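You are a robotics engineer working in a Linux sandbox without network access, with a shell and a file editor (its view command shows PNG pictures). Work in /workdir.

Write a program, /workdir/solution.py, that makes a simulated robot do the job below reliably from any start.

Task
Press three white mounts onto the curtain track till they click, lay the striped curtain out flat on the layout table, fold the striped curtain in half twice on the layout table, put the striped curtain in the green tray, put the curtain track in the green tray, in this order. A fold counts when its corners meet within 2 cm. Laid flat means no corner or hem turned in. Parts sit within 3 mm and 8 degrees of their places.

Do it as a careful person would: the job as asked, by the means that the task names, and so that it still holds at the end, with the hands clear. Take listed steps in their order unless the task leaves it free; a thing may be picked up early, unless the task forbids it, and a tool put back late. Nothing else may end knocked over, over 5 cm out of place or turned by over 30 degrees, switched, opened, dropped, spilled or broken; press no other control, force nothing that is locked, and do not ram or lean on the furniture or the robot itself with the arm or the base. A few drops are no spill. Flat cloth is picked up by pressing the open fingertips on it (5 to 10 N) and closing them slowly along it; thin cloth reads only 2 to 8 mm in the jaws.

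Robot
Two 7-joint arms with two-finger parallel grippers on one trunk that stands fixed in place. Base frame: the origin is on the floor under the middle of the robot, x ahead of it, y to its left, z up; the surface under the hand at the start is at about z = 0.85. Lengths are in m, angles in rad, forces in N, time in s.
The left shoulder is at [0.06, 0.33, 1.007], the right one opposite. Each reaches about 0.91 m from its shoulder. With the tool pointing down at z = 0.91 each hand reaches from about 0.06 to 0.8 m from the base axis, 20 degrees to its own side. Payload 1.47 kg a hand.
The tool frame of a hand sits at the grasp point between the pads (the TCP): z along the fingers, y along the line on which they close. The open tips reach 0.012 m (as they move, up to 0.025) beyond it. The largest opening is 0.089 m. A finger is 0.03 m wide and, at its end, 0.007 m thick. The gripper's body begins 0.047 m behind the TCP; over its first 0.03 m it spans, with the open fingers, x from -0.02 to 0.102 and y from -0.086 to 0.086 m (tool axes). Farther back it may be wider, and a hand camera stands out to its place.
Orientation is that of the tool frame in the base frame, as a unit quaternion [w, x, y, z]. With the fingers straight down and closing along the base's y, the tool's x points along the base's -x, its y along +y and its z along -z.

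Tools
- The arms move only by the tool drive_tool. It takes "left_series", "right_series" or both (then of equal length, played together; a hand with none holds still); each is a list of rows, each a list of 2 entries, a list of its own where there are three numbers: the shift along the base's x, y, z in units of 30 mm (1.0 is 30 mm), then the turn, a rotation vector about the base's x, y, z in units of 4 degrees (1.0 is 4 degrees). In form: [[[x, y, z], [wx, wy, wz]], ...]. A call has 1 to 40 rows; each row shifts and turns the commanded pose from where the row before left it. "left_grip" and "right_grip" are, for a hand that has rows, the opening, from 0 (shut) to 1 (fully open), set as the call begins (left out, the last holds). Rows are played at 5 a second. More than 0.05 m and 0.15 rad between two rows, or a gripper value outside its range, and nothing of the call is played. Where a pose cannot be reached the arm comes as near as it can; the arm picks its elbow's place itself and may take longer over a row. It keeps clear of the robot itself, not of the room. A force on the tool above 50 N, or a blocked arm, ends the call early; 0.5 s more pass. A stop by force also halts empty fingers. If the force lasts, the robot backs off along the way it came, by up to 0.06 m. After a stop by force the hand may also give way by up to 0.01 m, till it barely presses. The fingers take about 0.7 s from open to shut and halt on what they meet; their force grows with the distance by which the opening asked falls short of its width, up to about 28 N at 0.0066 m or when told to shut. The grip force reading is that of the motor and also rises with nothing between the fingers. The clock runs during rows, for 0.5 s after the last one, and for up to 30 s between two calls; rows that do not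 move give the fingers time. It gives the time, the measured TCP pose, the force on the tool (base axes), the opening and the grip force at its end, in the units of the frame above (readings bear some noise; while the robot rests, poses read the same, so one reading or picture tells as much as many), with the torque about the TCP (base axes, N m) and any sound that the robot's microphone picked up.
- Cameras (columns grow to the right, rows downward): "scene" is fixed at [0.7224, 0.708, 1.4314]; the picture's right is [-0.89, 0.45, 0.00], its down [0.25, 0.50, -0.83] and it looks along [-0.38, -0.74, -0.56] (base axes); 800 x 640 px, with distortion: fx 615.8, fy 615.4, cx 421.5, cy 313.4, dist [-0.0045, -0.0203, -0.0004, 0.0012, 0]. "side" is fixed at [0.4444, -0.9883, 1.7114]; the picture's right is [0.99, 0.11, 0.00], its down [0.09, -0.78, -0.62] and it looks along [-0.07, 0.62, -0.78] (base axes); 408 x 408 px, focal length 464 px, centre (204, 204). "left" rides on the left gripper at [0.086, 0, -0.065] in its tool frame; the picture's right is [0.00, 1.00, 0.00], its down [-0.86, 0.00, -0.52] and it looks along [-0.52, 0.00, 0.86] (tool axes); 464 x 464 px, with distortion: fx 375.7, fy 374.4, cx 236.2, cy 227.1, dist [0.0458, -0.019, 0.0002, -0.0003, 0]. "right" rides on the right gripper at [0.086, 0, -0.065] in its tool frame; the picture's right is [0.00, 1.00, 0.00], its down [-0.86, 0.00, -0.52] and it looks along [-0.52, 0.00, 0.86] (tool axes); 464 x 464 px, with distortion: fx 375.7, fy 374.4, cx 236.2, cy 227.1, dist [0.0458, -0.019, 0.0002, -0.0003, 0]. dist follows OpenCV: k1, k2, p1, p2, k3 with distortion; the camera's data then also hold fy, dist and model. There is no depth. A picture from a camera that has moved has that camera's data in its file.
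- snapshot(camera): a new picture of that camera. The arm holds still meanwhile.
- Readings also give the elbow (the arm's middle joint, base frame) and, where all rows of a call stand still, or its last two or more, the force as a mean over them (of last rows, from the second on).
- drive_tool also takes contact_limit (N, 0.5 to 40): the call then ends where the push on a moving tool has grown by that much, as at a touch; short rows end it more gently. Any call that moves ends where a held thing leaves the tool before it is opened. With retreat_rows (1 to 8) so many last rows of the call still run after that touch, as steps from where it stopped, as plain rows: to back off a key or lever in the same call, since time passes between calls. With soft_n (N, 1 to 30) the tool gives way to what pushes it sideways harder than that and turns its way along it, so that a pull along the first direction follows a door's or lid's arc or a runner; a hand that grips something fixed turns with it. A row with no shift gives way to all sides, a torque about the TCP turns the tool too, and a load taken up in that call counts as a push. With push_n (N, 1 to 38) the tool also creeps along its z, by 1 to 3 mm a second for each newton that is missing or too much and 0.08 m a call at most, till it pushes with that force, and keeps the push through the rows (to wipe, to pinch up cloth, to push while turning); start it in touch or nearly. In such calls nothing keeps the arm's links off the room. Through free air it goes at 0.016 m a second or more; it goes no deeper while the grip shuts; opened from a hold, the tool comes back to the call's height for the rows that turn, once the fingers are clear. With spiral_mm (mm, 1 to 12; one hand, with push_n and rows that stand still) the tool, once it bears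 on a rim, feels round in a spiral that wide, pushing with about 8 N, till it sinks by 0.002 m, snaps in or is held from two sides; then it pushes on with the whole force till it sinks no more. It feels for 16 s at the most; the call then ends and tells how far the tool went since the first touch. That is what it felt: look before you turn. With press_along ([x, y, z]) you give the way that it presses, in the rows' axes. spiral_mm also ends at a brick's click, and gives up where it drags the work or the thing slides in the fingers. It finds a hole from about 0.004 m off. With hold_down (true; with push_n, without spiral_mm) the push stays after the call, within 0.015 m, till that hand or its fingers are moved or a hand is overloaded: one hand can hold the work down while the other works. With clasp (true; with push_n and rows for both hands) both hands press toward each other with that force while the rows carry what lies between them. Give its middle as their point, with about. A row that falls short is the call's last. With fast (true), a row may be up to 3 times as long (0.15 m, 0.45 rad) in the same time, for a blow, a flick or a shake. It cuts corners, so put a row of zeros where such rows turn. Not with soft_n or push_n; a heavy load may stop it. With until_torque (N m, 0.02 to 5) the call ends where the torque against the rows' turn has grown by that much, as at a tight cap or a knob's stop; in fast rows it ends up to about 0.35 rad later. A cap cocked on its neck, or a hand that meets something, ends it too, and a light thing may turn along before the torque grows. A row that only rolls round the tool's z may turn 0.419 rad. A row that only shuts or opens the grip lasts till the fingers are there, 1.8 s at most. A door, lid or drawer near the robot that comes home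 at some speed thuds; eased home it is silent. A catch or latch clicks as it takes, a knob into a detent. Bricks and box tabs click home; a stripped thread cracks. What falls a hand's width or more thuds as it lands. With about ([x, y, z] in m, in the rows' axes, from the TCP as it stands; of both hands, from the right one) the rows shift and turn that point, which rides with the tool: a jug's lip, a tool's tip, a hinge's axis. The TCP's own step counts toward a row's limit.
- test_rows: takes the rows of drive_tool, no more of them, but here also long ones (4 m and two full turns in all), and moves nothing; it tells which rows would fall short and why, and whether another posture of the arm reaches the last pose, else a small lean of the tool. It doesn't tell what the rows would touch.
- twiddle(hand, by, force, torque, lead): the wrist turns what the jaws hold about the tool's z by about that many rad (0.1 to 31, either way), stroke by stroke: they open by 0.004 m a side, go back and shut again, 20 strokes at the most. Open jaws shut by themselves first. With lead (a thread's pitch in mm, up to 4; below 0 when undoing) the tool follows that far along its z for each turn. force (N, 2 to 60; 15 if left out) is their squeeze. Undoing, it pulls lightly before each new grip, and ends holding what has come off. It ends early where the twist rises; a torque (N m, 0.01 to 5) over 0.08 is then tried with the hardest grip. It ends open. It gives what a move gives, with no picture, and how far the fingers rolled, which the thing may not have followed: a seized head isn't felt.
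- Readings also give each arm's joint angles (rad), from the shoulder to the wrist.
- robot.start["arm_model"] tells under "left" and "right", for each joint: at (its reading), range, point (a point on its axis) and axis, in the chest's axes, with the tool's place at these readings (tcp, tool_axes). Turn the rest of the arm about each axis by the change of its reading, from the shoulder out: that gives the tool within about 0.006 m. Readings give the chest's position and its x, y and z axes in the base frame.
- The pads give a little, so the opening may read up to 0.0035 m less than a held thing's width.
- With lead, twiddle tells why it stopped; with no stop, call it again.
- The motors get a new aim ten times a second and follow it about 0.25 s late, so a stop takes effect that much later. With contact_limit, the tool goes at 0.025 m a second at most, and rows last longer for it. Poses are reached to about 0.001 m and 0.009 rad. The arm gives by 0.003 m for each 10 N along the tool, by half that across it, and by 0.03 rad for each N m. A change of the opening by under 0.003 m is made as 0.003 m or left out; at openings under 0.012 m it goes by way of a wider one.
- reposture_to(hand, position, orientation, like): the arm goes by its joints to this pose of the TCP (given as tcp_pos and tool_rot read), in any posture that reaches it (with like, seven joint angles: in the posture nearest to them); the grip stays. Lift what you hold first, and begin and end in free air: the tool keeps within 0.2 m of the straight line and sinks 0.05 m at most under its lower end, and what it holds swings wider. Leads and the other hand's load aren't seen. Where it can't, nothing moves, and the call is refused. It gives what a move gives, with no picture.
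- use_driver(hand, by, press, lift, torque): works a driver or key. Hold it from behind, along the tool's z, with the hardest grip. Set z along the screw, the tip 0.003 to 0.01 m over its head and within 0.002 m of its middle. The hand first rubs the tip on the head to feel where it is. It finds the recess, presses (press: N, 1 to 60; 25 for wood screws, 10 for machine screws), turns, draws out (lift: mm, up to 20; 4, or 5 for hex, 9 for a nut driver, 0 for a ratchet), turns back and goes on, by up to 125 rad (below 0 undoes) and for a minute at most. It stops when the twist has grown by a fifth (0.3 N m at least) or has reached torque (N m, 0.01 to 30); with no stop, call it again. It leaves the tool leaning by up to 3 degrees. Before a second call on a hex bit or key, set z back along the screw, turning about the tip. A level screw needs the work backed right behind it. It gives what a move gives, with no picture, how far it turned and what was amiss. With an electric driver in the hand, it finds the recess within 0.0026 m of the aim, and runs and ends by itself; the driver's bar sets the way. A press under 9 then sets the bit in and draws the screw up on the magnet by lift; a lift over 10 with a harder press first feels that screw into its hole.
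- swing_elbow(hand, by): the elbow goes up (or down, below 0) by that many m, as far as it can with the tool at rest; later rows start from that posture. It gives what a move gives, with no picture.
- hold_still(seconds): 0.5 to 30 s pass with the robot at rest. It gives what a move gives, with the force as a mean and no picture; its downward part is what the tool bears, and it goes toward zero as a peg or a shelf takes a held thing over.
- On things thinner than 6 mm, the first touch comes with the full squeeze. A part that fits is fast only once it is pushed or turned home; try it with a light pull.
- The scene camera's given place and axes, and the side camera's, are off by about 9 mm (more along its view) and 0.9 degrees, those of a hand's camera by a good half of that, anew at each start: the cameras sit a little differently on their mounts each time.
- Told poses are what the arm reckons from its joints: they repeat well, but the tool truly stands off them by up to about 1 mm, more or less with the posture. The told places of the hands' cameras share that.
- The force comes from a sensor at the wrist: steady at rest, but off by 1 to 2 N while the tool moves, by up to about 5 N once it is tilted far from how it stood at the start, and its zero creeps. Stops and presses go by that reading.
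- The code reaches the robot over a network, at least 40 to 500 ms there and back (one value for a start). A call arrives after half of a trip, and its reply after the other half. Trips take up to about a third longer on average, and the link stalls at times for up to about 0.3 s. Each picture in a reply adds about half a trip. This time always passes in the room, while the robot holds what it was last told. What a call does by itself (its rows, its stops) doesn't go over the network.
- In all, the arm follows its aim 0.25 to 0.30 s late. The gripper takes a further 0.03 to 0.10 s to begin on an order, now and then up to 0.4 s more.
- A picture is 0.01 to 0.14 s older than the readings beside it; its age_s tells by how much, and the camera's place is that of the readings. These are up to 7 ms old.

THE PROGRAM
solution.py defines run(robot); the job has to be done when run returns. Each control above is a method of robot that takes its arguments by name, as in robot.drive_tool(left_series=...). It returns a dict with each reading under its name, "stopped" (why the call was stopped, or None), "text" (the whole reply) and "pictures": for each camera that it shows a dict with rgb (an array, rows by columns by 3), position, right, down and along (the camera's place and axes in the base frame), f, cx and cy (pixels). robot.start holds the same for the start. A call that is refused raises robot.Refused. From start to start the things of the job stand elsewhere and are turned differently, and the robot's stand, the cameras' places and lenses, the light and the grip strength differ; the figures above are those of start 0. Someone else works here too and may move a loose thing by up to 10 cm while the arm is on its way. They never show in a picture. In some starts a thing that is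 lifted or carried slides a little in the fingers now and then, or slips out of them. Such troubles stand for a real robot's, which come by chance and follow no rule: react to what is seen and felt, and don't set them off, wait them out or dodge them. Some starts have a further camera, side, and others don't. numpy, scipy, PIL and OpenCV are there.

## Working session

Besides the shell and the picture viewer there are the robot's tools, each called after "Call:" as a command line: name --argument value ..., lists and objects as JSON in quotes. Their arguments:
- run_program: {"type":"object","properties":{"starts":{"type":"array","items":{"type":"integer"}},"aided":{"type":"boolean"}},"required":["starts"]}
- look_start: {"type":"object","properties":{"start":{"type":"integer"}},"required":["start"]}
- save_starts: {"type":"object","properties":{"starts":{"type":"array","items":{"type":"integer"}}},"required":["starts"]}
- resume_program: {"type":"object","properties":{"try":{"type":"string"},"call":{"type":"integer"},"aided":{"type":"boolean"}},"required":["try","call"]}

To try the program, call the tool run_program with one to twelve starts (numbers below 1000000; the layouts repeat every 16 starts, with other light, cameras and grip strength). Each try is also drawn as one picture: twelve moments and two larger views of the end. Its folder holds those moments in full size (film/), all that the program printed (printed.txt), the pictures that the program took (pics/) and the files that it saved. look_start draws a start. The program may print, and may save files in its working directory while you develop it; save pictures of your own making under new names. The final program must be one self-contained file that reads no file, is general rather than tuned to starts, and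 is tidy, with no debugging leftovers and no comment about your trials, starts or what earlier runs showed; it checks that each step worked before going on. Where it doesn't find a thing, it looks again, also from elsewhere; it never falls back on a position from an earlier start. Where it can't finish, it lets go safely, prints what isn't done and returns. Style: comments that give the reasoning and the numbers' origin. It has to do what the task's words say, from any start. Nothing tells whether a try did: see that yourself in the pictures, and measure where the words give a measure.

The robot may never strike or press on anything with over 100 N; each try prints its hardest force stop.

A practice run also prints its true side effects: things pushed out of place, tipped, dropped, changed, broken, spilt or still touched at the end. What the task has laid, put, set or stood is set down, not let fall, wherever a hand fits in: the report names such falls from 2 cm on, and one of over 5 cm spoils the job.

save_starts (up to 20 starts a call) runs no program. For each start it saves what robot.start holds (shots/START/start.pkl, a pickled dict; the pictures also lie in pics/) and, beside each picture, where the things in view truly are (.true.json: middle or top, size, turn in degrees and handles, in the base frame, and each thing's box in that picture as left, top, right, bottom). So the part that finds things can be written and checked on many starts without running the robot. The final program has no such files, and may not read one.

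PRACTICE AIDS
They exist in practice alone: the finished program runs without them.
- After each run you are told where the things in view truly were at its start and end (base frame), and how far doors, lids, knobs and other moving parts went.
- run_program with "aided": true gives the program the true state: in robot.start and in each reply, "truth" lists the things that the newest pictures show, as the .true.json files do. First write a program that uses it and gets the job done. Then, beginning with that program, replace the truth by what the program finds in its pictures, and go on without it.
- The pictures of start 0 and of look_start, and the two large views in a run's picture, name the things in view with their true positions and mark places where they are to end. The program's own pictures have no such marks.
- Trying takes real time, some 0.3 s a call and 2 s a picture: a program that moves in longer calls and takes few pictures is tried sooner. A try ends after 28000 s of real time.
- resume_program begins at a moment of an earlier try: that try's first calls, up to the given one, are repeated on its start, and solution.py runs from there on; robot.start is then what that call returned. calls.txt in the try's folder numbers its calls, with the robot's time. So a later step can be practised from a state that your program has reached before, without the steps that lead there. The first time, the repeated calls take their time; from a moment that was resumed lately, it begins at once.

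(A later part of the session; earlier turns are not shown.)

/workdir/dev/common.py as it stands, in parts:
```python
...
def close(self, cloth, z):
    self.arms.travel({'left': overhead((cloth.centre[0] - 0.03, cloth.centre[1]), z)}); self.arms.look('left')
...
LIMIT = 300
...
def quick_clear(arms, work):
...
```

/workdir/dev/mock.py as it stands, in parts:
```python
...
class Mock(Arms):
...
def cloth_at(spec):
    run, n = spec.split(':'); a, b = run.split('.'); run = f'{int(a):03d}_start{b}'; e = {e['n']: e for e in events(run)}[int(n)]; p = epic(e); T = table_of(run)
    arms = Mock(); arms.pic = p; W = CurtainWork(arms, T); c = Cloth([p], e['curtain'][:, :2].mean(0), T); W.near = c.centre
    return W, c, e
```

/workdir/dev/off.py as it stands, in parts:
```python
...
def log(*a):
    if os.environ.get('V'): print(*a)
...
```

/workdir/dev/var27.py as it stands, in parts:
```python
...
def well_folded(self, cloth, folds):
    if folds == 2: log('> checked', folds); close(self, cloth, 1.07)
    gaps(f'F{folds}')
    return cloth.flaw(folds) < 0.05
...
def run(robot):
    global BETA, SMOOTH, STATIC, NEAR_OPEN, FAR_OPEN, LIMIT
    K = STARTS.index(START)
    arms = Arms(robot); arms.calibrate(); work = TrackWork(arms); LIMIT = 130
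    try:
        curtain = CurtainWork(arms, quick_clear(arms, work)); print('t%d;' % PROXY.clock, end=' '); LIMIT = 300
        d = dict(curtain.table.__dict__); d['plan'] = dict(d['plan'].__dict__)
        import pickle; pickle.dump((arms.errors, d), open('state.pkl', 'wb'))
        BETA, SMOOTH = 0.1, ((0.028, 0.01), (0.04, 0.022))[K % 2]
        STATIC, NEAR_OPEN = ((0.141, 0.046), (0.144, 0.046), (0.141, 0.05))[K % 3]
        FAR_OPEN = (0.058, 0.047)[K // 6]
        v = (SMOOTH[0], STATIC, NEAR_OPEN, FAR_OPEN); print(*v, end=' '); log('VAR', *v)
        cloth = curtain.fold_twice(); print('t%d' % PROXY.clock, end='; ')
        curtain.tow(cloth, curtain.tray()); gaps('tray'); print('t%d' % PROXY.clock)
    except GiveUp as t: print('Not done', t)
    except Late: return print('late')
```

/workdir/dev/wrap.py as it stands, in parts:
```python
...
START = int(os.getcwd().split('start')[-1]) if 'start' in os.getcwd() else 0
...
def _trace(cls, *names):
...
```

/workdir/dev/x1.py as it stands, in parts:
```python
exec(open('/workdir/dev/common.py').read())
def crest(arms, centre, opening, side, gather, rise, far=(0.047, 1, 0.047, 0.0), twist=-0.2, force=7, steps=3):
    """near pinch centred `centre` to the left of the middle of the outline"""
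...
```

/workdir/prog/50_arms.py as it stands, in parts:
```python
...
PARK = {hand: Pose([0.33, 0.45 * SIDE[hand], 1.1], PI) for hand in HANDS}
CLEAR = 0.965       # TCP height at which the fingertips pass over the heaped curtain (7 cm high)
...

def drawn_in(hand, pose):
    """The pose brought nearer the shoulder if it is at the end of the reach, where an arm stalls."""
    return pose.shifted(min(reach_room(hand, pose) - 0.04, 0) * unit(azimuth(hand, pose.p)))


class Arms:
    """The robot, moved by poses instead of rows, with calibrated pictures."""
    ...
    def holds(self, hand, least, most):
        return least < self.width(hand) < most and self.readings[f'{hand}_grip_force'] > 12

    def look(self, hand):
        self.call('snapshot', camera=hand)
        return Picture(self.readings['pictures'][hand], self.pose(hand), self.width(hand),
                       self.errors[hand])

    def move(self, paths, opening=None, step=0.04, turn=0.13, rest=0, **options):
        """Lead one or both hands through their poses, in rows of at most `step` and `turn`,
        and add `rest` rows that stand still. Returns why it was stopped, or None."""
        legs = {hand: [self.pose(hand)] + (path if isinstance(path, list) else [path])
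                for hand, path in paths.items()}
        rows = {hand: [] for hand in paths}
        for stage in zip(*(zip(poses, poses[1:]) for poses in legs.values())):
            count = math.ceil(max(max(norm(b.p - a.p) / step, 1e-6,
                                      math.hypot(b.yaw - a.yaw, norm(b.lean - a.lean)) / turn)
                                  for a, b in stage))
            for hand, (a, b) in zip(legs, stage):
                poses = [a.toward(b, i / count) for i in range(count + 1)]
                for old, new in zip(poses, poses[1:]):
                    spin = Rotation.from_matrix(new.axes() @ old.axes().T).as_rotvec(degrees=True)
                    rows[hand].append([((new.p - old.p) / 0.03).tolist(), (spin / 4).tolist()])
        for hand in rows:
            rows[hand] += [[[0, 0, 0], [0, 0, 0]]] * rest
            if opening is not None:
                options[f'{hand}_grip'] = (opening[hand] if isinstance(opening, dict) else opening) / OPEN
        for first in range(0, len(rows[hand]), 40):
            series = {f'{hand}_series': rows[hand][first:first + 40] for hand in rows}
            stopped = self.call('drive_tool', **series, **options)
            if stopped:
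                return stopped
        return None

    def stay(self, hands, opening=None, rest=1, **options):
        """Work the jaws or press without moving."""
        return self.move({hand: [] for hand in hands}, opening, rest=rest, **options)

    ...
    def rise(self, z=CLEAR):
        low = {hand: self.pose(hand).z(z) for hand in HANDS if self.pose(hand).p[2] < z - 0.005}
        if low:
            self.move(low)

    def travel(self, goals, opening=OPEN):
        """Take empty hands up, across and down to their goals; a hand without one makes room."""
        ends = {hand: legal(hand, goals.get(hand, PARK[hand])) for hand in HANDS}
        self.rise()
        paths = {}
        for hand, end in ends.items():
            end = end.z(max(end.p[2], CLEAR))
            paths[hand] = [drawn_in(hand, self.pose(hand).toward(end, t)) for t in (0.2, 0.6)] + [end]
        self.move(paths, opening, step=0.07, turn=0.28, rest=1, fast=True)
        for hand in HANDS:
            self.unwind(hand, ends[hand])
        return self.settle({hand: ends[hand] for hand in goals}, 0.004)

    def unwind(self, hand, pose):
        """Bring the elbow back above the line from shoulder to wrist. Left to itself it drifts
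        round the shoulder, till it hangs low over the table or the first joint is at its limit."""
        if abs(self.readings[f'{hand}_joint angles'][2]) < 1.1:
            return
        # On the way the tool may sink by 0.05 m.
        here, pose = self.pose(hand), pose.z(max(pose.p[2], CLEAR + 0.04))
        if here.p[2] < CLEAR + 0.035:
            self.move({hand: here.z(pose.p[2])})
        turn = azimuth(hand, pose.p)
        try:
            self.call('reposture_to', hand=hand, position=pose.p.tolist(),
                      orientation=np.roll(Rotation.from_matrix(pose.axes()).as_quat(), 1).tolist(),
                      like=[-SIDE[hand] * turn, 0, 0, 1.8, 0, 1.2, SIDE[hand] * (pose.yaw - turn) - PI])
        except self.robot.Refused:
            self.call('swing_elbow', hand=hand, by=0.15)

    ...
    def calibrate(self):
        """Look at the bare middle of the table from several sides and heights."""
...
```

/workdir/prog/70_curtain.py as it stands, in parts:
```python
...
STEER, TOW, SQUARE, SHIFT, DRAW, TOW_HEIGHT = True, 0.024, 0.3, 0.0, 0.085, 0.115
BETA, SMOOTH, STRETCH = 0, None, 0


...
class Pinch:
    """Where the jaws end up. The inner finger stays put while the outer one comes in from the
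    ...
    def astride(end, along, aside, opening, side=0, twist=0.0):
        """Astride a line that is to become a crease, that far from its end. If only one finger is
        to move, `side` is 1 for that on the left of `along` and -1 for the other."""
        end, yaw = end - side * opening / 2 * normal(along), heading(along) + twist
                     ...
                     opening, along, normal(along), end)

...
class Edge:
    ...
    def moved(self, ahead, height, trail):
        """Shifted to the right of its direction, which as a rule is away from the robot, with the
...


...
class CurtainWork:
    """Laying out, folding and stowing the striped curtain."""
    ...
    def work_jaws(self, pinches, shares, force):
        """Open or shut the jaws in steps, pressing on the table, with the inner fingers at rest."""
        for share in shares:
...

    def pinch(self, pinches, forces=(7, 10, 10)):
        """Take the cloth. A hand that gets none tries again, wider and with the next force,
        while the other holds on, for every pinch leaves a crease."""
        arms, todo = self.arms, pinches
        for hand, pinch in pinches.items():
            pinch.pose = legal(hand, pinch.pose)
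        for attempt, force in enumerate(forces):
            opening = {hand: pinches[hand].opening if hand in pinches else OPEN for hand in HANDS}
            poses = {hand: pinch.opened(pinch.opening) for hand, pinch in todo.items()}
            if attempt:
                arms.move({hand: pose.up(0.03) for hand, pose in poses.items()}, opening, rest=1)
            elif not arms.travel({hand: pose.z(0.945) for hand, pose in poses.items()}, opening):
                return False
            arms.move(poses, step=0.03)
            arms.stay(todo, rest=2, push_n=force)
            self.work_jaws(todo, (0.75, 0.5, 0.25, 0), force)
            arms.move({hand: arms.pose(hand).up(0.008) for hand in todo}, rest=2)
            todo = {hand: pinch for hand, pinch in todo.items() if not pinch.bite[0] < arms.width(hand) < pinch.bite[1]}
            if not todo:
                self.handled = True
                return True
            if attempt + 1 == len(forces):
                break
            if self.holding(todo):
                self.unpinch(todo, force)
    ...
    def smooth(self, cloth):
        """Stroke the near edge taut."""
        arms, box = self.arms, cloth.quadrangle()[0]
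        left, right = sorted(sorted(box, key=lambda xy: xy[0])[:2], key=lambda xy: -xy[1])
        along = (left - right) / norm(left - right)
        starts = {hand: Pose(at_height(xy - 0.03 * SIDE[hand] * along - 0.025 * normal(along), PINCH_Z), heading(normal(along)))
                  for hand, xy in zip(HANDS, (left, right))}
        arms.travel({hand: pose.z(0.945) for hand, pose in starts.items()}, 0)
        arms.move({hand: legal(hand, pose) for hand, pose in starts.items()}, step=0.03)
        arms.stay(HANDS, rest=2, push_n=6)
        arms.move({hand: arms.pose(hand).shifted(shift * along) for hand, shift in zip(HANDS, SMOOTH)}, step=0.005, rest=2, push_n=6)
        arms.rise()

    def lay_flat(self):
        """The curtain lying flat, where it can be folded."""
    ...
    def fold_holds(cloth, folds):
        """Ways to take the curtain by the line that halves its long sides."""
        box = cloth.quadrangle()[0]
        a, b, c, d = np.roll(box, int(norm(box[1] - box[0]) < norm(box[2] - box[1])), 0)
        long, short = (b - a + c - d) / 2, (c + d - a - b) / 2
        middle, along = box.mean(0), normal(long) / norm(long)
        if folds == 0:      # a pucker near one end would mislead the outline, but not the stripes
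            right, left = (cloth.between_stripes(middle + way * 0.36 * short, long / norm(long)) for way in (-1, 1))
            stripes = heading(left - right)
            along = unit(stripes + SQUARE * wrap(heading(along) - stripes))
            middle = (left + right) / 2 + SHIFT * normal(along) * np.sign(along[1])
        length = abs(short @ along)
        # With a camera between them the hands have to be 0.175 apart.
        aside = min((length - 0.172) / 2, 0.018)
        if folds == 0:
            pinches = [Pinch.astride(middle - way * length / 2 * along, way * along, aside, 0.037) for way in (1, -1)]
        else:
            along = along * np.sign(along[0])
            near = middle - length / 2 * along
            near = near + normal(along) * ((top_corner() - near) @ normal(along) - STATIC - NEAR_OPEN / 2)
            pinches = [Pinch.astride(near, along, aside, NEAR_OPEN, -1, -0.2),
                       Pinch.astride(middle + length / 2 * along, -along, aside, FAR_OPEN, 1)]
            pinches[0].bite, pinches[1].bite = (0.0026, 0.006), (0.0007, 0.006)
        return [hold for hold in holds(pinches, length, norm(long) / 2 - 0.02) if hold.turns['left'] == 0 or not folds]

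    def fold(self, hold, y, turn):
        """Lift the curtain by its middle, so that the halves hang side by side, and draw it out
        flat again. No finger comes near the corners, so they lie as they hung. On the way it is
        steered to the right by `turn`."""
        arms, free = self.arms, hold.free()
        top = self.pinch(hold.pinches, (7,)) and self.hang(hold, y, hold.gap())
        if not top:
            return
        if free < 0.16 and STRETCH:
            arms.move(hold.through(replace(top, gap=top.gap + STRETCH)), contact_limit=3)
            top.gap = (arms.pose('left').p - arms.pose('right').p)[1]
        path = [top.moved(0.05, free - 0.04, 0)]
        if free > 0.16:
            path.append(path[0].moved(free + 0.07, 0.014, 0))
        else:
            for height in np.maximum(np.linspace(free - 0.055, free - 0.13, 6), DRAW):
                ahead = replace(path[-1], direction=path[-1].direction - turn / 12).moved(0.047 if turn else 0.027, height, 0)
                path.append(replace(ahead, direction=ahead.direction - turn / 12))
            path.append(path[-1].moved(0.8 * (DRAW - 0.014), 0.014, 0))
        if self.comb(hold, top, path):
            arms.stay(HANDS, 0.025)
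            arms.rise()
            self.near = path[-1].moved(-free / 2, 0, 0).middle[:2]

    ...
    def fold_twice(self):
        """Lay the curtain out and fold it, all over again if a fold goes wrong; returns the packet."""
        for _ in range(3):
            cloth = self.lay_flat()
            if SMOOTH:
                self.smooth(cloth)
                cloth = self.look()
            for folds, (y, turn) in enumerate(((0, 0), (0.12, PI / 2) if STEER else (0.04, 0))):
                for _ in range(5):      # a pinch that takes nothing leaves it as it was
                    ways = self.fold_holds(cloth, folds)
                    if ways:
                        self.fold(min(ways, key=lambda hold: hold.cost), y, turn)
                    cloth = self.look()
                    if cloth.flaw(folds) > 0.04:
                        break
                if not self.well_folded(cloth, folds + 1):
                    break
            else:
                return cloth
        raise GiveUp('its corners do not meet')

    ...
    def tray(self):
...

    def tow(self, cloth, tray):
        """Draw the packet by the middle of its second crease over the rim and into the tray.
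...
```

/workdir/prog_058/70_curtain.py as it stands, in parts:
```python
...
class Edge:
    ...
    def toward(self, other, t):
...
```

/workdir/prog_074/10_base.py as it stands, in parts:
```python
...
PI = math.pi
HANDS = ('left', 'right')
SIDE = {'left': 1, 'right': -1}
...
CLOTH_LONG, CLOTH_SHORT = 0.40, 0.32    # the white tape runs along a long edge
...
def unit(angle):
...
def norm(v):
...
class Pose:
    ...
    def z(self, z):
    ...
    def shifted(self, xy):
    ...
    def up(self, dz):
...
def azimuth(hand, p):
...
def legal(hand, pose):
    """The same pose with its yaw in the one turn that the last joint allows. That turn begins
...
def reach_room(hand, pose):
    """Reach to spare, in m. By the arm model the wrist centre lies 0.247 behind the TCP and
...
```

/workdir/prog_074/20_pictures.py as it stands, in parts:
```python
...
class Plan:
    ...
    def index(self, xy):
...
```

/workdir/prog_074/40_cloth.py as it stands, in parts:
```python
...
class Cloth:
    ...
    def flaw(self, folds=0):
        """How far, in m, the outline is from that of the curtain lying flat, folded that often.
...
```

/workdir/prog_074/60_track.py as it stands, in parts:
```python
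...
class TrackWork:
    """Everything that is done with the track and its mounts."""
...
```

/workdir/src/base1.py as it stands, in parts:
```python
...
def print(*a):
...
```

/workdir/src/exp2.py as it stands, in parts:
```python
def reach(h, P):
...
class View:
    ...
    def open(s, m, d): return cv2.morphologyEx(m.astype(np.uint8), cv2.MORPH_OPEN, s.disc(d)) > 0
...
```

```bash
cd /workdir; cp -r prog prog_076; python3 - <<'EOF'
import re
p='prog/70_curtain.py'; s=open(p).read()
def rep(a,b,cnt=1):
    global s
    assert s.count(a)==cnt,(a,s.count(a)); s=s.replace(a,b)
rep("BETA, SMOOTH, STRETCH = 0, None, 0\n","BETA, HALF, SPAN, RISE, TWIST = 0.1, 0.137, 0.025, 0.01, 0\n")
rep('''    def pinch(self, pinches, forces=(7, 10, 10)):''','''    def nip(self, pinches, force):
        """Gather an arch, but only so far that no layer is drawn in under the fingers, and
        take it by its crest."""
        for share in (0.67, 0.33, 0):
            gaps = {hand: SPAN + share * (pinch.opening - SPAN) for hand, pinch in pinches.items()}
            self.arms.stay(pinches, gaps, push_n=force)
        self.arms.move({hand: self.arms.pose(hand).up(RISE) for hand in pinches})
        self.arms.stay(pinches, 0)

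    def pinch(self, pinches, forces=(7, 10, 10), crest=False):''')
rep('''            self.work_jaws(todo, (0.75, 0.5, 0.25, 0), force)
''','''            if crest:
                self.nip(todo, force)
            else:
                self.work_jaws(todo, (0.75, 0.5, 0.25, 0), force)
''')
rep('''        along = (left - right) / norm(left - right)
        starts''','''        along = (left - right) / norm(left - right)
        shear = along @ (box.mean(0) - (left + right) / 2) / (CLOTH_LONG / 2)
        starts''')
rep('''arms.pose(hand).shifted(shift * along) for hand, shift in zip(HANDS, SMOOTH)}''','''arms.pose(hand).shifted((np.clip(1.2 * shear, -0.04, 0.04) + 0.009 * SIDE[hand]) * along) for hand in HANDS}''')
a=s.index("            along = along * np.sign(along[0])\n"); b=s.index("        return [hold for hold in holds(pinches, length, norm(long) / 2 - 0.02)")
s=s[:a]+'''            near, far = sorted(((a, b), (d, c)), key=lambda edge: sum(edge)[0])
            along = (sum(far) - sum(near)) / norm(sum(far) - sum(near))
            pinches = [Pinch.astride(sum(edge) / 2, way * along, aside, np.clip(norm(edge[0] - edge[1]) - 2 * HALF, SPAN + 0.01, 0.07), 0, twist)
                       for edge, way, twist in ((near, 1, TWIST), (far, -1, 0))]
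            pinches[0].bite, pinches[1].bite = (0.0024, 0.006), (0.0007, 0.006)
'''+s[b:]
rep("self.pinch(hold.pinches, (7,)) and","self.pinch(hold.pinches, (7,), free < 0.16) and")
a=s.index("        if free < 0.16 and STRETCH:"); b=s.index("        path = [top.moved(0.05, free - 0.04, 0)]")
s=s[:a]+s[b:]
rep('''            cloth = self.lay_flat()
            if SMOOTH:
                self.smooth(cloth)
                cloth = self.look()
''','''            self.smooth(self.lay_flat())
            cloth = self.look()
''')
open(p,'w').write(s)

p='prog/50_arms.py'; s=open(p).read()
rep('''def drawn_in(hand, pose):
    """The pose brought nearer the shoulder if it is at the end of the reach, where an arm stalls."""
    return pose.shifted(min(reach_room(hand, pose) - 0.04, 0) * unit(azimuth(hand, pose.p)))''','''def drawn_in(hand, pose, spare=0.007):
    """The pose brought nearer the shoulder if it is at the end of the reach. With less than
    4 mm to spare the elbow may pass through straight, and the arm then stalls."""
    return pose.shifted(min(reach_room(hand, pose) - spare, 0) * unit(azimuth(hand, pose.p)))''')
rep('''        legs = {hand: [self.pose(hand)] + (path if isinstance(path, list) else [path])
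                for hand, path in paths.items()}''','''        legs = {hand: [self.pose(hand)] + [drawn_in(hand, pose) for pose in (path if isinstance(path, list) else [path])]
                for hand, path in paths.items()}''')
rep('''        ends = {hand: legal(hand, goals.get(hand, PARK[hand])) for hand in HANDS}
        self.rise()
        paths = {}
        for hand, end in ends.items():
            end = end.z(max(end.p[2], CLEAR))
            paths[hand] = [drawn_in(hand, self.pose(hand).toward(end, t)) for t in (0.2, 0.6)] + [end]''','''        ends = {hand: drawn_in(hand, legal(hand, goals.get(hand, PARK[hand]))) for hand in HANDS}
        self.rise()
        paths = {}
        for hand, end in ends.items():
            self.unwind(hand, self.pose(hand))
            end = end.z(max(end.p[2], CLEAR))
            paths[hand] = [drawn_in(hand, self.pose(hand).toward(end, t), 0.04) for t in (0.2, 0.6)] + [end]''')
rep('''        """Bring the elbow back above the line from shoulder to wrist. Left to itself it drifts
        round the shoulder, till it hangs low over the table or the first joint is at its limit."""
        if abs(self.readings[f'{hand}_joint angles'][2]) < 1.1:
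            return
        # On the way the tool may sink by 0.05 m.
        here, pose = self.pose(hand), pose.z(max(pose.p[2], CLEAR + 0.04))
        if here.p[2] < CLEAR + 0.035:''','''        """Bring the elbow back above the line from shoulder to wrist. Left to itself it drifts
        round the shoulder, till it hangs low over the table or the first joint is at its limit."""
        joints = self.readings[f'{hand}_joint angles']
        stalled = joints[3] < 0.45
        if abs(joints[2]) < 1.1 and not stalled:
            return
        # On the way the tool may sink by 0.05 m.
        here, pose = self.pose(hand), drawn_in(hand, pose.z(max(pose.p[2], CLEAR + 0.04)), 0.03)
        if here.p[2] < CLEAR + 0.035 and not stalled:''')
open(p,'w').write(s)
EOF
cat > dev/var28.py <<'EOF'
exec(open('/workdir/dev/common.py').read())
def well_folded(self, cloth, folds):
    if folds == 2: log('> checked', folds); close(self, cloth, 1.07)
    gaps(f'F{folds}')
    return cloth.flaw(folds) < 0.05
CurtainWork.well_folded = well_folded
_trace(CurtainWork, 'smooth')
STARTS = [56, 58, 61, 62, 63, 65, 66, 36, 40, 45, 46, 49]
def run(robot):
    global HALF, SPAN, RISE, TWIST, LIMIT
    K = STARTS.index(START)
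    arms = Arms(robot); arms.calibrate(); work = TrackWork(arms); LIMIT = 130
    try:
        curtain = CurtainWork(arms, quick_clear(arms, work)); print('t%d;' % PROXY.clock, end=' '); LIMIT = 300
        d = dict(curtain.table.__dict__); d['plan'] = dict(d['plan'].__dict__)
        import pickle; pickle.dump((arms.errors, d), open('state.pkl', 'wb'))
        HALF, SPAN, RISE = ((0.137, 0.025, 0.01), (0.133, 0.027, 0.014), (0.1405, 0.02, 0.01))[K % 3]
        TWIST = (0, -0.2)[K % 2]
        v = (HALF, SPAN, RISE, TWIST); print(*v, end=' '); log('VAR', *v)
        cloth = curtain.fold_twice(); print('t%d' % PROXY.clock, end='; ')
        curtain.tow(cloth, curtain.tray()); gaps('tray'); print('t%d' % PROXY.clock)
    except GiveUp as t: print('Not done', t)
    except Late: return print('late')
EOF
dev/build.sh dev/var28.py; cat dev/mock.py | head -60; cat dev/t48.py; cat dev/off.py
```

```text
from t21 import *
class Mock(Arms):
    def __init__(s): s.P = {h: legal(h, PARK[h]) for h in HANDS}; s.w = dict.fromkeys(HANDS, OPEN); s.pics = []; s.say = True
    def pose(s, h): return s.P[h]
    def width(s, h): return max(s.w[h], 0.002)
    def unwind(s, *a): pass
    def look(s, h): return s.pics.pop(0) if s.pics else s.pic
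    def move(s, paths, opening=None, **k):
        n = max(len(p) if isinstance(p, list) else 1 for p in paths.values())
        for i in range(n):
            t = ''
            for h, p in paths.items():
                p = p[i] if isinstance(p, list) else p; s.P[h] = p
                t += f' {h[0]} {(p.p * 1000).round().astype(int).tolist()} yaw {p.yaw:.2f} room {yaw_room(h, p):.2f} {reach_room(h, p):.3f}' + (' ILLEGAL' if abs(legal(h, p).yaw - p.yaw) > 1 else '') + (' lean' if norm(p.lean) else '')
            if s.say: print(t, '' if opening is None else round(opening, 3))
        for h in paths:
            if opening is not None: s.w[h] = opening
def cloth_at(spec):
    run, n = spec.split(':'); a, b = run.split('.'); run = f'{int(a):03d}_start{b}'; e = {e['n']: e for e in events(run)}[int(n)]; p = epic(e); T = table_of(run)
    arms = Mock(); arms.pic = p; W = CurtainWork(arms, T); c = Cloth([p], e['curtain'][:, :2].mean(0), T); W.near = c.centre
    return W, c, e
from mock import *
W, c, e = cloth_at('69.50:182'); W.arms.width = lambda h: 0.003
g = W.smooth.__globals__; g.update(STATIC=0.141, NEAR_OPEN=0.046, FAR_OPEN=0.058, top_corner=lambda: e['curtain'][1, :2]); print(e['curtain'])
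_m = Mock.move
Mock.move = lambda s, paths, opening=None, **k: (print(opening), _m(s, paths, None, **k))[1]
W.fold(min(W.fold_holds(c, 1), key=lambda h: h.cost), 0.12, PI / 2)
# offline helpers: load saved pictures as Picture objects
import sys, glob, os, json, re, pickle, time, ast
sys.path.insert(0, '/workdir')
for _f in sorted(glob.glob('/workdir/prog/*.py')): exec(compile(open(_f).read(), _f, 'exec'))
def log(*a):
    if os.environ.get('V'): print(*a)
from tools import load, tag, highs
from mont import mont
def tool_of(d):
    r, dn, al = (np.array(d[k], float) for k in ('right', 'down', 'along'))
    x = -0.857 * dn - 0.515 * al; z = -0.515 * dn + 0.857 * al
    p = d['position'] - 0.086 * x + 0.065 * z
    n = math.hypot(z[0], z[1]); lean = z[:2] / max(n, 1e-9) * math.atan2(n, -z[2])
    F = Pose(p, 0, lean).axes().T @ np.array([x, r, z]).T
    return Pose(p, -math.atan2(F[1, 0], F[0, 0]), lean)
def hand_of(f): return 'right' if 'right' in os.path.basename(f) else 'left'
def handpics(run): return [f for f in sorted(glob.glob(f'/workdir/runs/{run}/pics/*.png')) if re.search('left|right', os.path.basename(f))]
_cal = {}
def cal(run):
    p = f'/workdir/runs/{run}/cal.pkl'
    if not os.path.exists(p):
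        shots = [(hand_of(f), Picture(load(f), tool_of(load(f)), OPEN)) for f in (handpics(run)[:8] if run < '007' else handpics(run)[2:10])]
        pickle.dump(camera_errors(shots), open(p, 'wb'))
    return pickle.load(open(p, 'rb'))
def pic(f, opening=OPEN):
    run = f.split('/')[-3]; d = load(f); P = Picture(d, tool_of(d), opening, cal(run)[hand_of(f)]); P.rgb = d['rgb']; P.name = run[2:].replace('_start', '.') + ' ' + os.path.basename(f)[:5]
    return P
def plan_rgb(plan, pics, z):
    out = np.zeros(plan.seen.shape + (3,), np.uint8); best = np.full(plan.seen.shape, np.inf)
    for p in pics:
        uv = p.pixel(at_height(plan.xy, z)).astype(np.float32); off = norm(plan.xy - p.position[:2])
        use = (cv2.remap(p.clear(), uv[..., 0], uv[..., 1], cv2.INTER_NEAREST) > 0) & (off < best); best[use] = off[use]
        out[use] = cv2.remap(p.rgb[..., ::-1].copy(), uv[..., 0], uv[..., 1], cv2.INTER_CUBIC)[use]
    return out
def px(plan, xy): return tuple(int(v) for v in np.round(plan.index(xy)[::-1]))
def flip(im): return np.ascontiguousarray(im[::-1, ::-1])
def truth(n):
    T = {}
    for f in glob.glob(f'/workdir/shots/{n % 16}/pics/*.true.json'):
        d = json.load(open(f)); d = d if isinstance(d, list) else d.get('things', d)
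        for t in d: T[(t['name'], str(t.get('centre', t.get('top'))))] = t
    return list(T.values())

def events(run):
    """snapshots of a dev run: dicts with n, file, opening, truth, before (trace lines before), after"""
    files = [f for f in handpics(run) if not os.path.basename(f).startswith('000')]; out = []; w = {'l': OPEN, 'r': OPEN}; stage = []; cur = None
    for l in open(f'/workdir/runs/{run}/log.txt'):
        m = re.match(r'\[(\d+) (\w+)', l)
        if m:
            cur = None
            for h in ('left', 'right'):
                g = re.search(h + r"_grip': ([\d.]+)", l)
                if g: w[h[0]] = float(g.group(1)) * OPEN
            for h, v in re.findall(r'\| ([lr]) \[[^\]]*\] F\[[^\]]*\] w([\d.]+)', l): w[h] = float(v)
            if m.group(2) == 'snaps' and 'scene' not in l:
                f = files[len(out)]; cur = dict(n=int(m.group(1)), file=f, opening=w[hand_of(f)[0]], after=[], stage=stage[-1] if stage else '', run=run, mounts=[], track=None, curtain=None); out.append(cur)
        elif l.startswith('   J'): pass
        elif l.startswith('   T curtain'):
            if cur: cur['curtain'] = np.array(ast.literal_eval(l[l.index('[['):l.index(']]') + 2]))
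        elif l.startswith('   T'):
            for name, c, y, t in re.findall(r'(track|mount) (\[[^\]]*\]) y(\S+) t(\d+)', l) if cur else []:
                v = (np.array(ast.literal_eval(c)), math.radians(float(y)), int(t))
                if name == 'track': cur['track'] = v
                else: cur['mounts'].append(v)
        else:
            if l.startswith('>') and not l.startswith('> find'): stage.append(l.split()[1])
            if cur: cur['after'].append(l.strip())
    return out
def epic(e):
    p = pic(e['file'], e['opening']); p.name = e['run'][1:].replace('_start', '.') + ' %d' % e['n']; return p
def runs(*prefixes): return [os.path.basename(r) for p in prefixes for r in sorted(glob.glob(f'/workdir/runs/{p}_start*'), key=lambda r: int(r.split('start')[-1]))]
def nums(l): return np.array([float(x) for x in re.findall(r'-?\d+\.\d*(?:e-?\d+)?', l)])
```

```bash
cd /workdir; sed -i '/^            self.unwind(hand, self.pose(hand))$/d' prog/50_arms.py; cd dev; cat > t49.py <<'EOF'
from mock import *
W, c, e = cloth_at('76.65:111'); W.arms.width = lambda h: 0.003
print(e['curtain'])
_m = Mock.move
Mock.move = lambda s, paths, opening=None, **k: (print(opening), _m(s, paths, None, **k))[1]
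W.fold(min(W.fold_holds(c, 1), key=lambda h: h.cost), 0.12, PI / 2)
W, c, e = cloth_at('76.65:87'); W.smooth(c); print(e['curtain'])
EOF
python3 t49.py; cd ..; dev/build.sh dev/var28.py
```

```text
[[ 0.275  0.165  0.852]
 [ 0.272  0.16   0.852]
 [ 0.274 -0.17   0.86 ]
 [ 0.275 -0.169  0.851]]
{'left': np.float64(0.06036519732237966), 'right': np.float64(0.06166786572163552)}
 l [356, 360, 1073] yaw 3.15 room 3.04 0.265 r [322, -360, 1073] yaw -3.14 room 3.02 0.284 
 l [409, 181, 1019] yaw 3.15 room 2.73 0.250 r [306, -181, 1019] yaw -3.13 room 2.61 0.315 
 l [461, 2, 965] yaw 3.16 room 2.44 0.161 r [289, -1, 965] yaw -3.12 room 2.20 0.265 
None
 l [461, 2, 945] yaw 3.16 room 2.44 0.169 r [289, -1, 945] yaw -3.12 room 2.20 0.275 
None
 l [461, 2, 879] yaw 3.16 room 2.44 0.191 r [289, -1, 879] yaw -3.12 room 2.20 0.303 
None
{'left': np.float64(0.04869468220599438), 'right': np.float64(0.0495674700334958)}
{'left': np.float64(0.03667051511638529), 'right': np.float64(0.03710039568813972)}
{'left': np.float64(0.025), 'right': np.float64(0.025)}
None
 l [461, 2, 889] yaw 3.16 room 2.44 0.188 r [289, -1, 889] yaw -3.12 room 2.20 0.300 
0
None
 l [461, 2, 897] yaw 3.16 room 2.44 0.186 r [289, -1, 897] yaw -3.12 room 2.20 0.297 
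None
 l [461, 2, 1053] yaw 3.16 room 2.44 0.118 r [289, -1, 1053] yaw -3.12 room 2.20 0.212 
 l [157, 206, 1053] yaw 4.71 room 0.66 0.345 r [157, 34, 1053] yaw -1.57 room 2.88 0.230 
None
 l [157, 206, 1053] yaw 4.71 room 0.66 0.345 r [157, 34, 1053] yaw -1.57 room 2.88 0.230 
 l [157, 206, 983] yaw 4.71 room 0.66 0.412 r [157, 34, 983] yaw -1.57 room 2.88 0.275 
None
 l [207, 206, 983] yaw 4.71 room 0.87 0.398 r [207, 34, 983] yaw -1.57 room 2.76 0.262 
 l [276, 197, 968] yaw 4.45 room 1.28 0.376 r [231, 31, 968] yaw -1.83 room 2.96 0.265 
 l [340, 170, 960] yaw 4.19 room 1.58 0.332 r [254, 21, 960] yaw -2.09 room 3.12 0.267 
 l [395, 128, 960] yaw 3.93 room 1.81 0.276 r [273, 6, 960] yaw -2.36 room 2.92 0.270 
 l [437, 73, 960] yaw 3.67 room 2.02 0.219 r [288, -13, 960] yaw -2.62 room 2.72 0.276 
 l [464, 9, 960] yaw 3.40 room 2.21 0.166 r [298, -36, 960] yaw -2.88 room 2.51 0.286 
 l [473, -60, 960] yaw 3.14 room 2.38 0.118 r [301, -60, 960] yaw -3.14 room 2.30 0.300 
 l [473, -117, 889] yaw 3.14 room 2.32 0.101 r [301, -117, 889] yaw -3.14 room 2.42 0.371 
0.025
None
 l [473, -117, 965] yaw 3.14 room 2.32 0.078 r [301, -117, 965] yaw -3.14 room 2.42 0.329 
0
 l [321, 374, 1073] yaw 3.13 room 2.97 0.283 r [319, -399, 1073] yaw -3.15 room 2.89 0.281 
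 l [304, 223, 1019] yaw 3.12 room 2.75 0.327 r [298, -298, 1019] yaw -3.16 room 2.99 0.342 
 l [286, 71, 965] yaw 3.11 room 2.32 0.312 r [277, -197, 965] yaw -3.18 room 2.56 0.377 
None
 l [286, 71, 945] yaw 3.11 room 2.32 0.323 r [277, -197, 945] yaw -3.18 room 2.56 0.392 
None
 l [286, 71, 879] yaw 3.11 room 2.32 0.356 r [277, -197, 879] yaw -3.18 room 2.56 0.434 
None
None
 l [288, 119, 879] yaw 3.11 room 2.43 0.386 r [278, -167, 879] yaw -3.18 room 2.47 0.419 
None
 l [288, 119, 965] yaw 3.11 room 2.43 0.337 r [278, -167, 965] yaw -3.18 room 2.47 0.365 
[[ 0.668  0.097  0.851]
 [ 0.264  0.099  0.851]
 [ 0.255 -0.229  0.858]
 [ 0.666 -0.232  0.855]]
```

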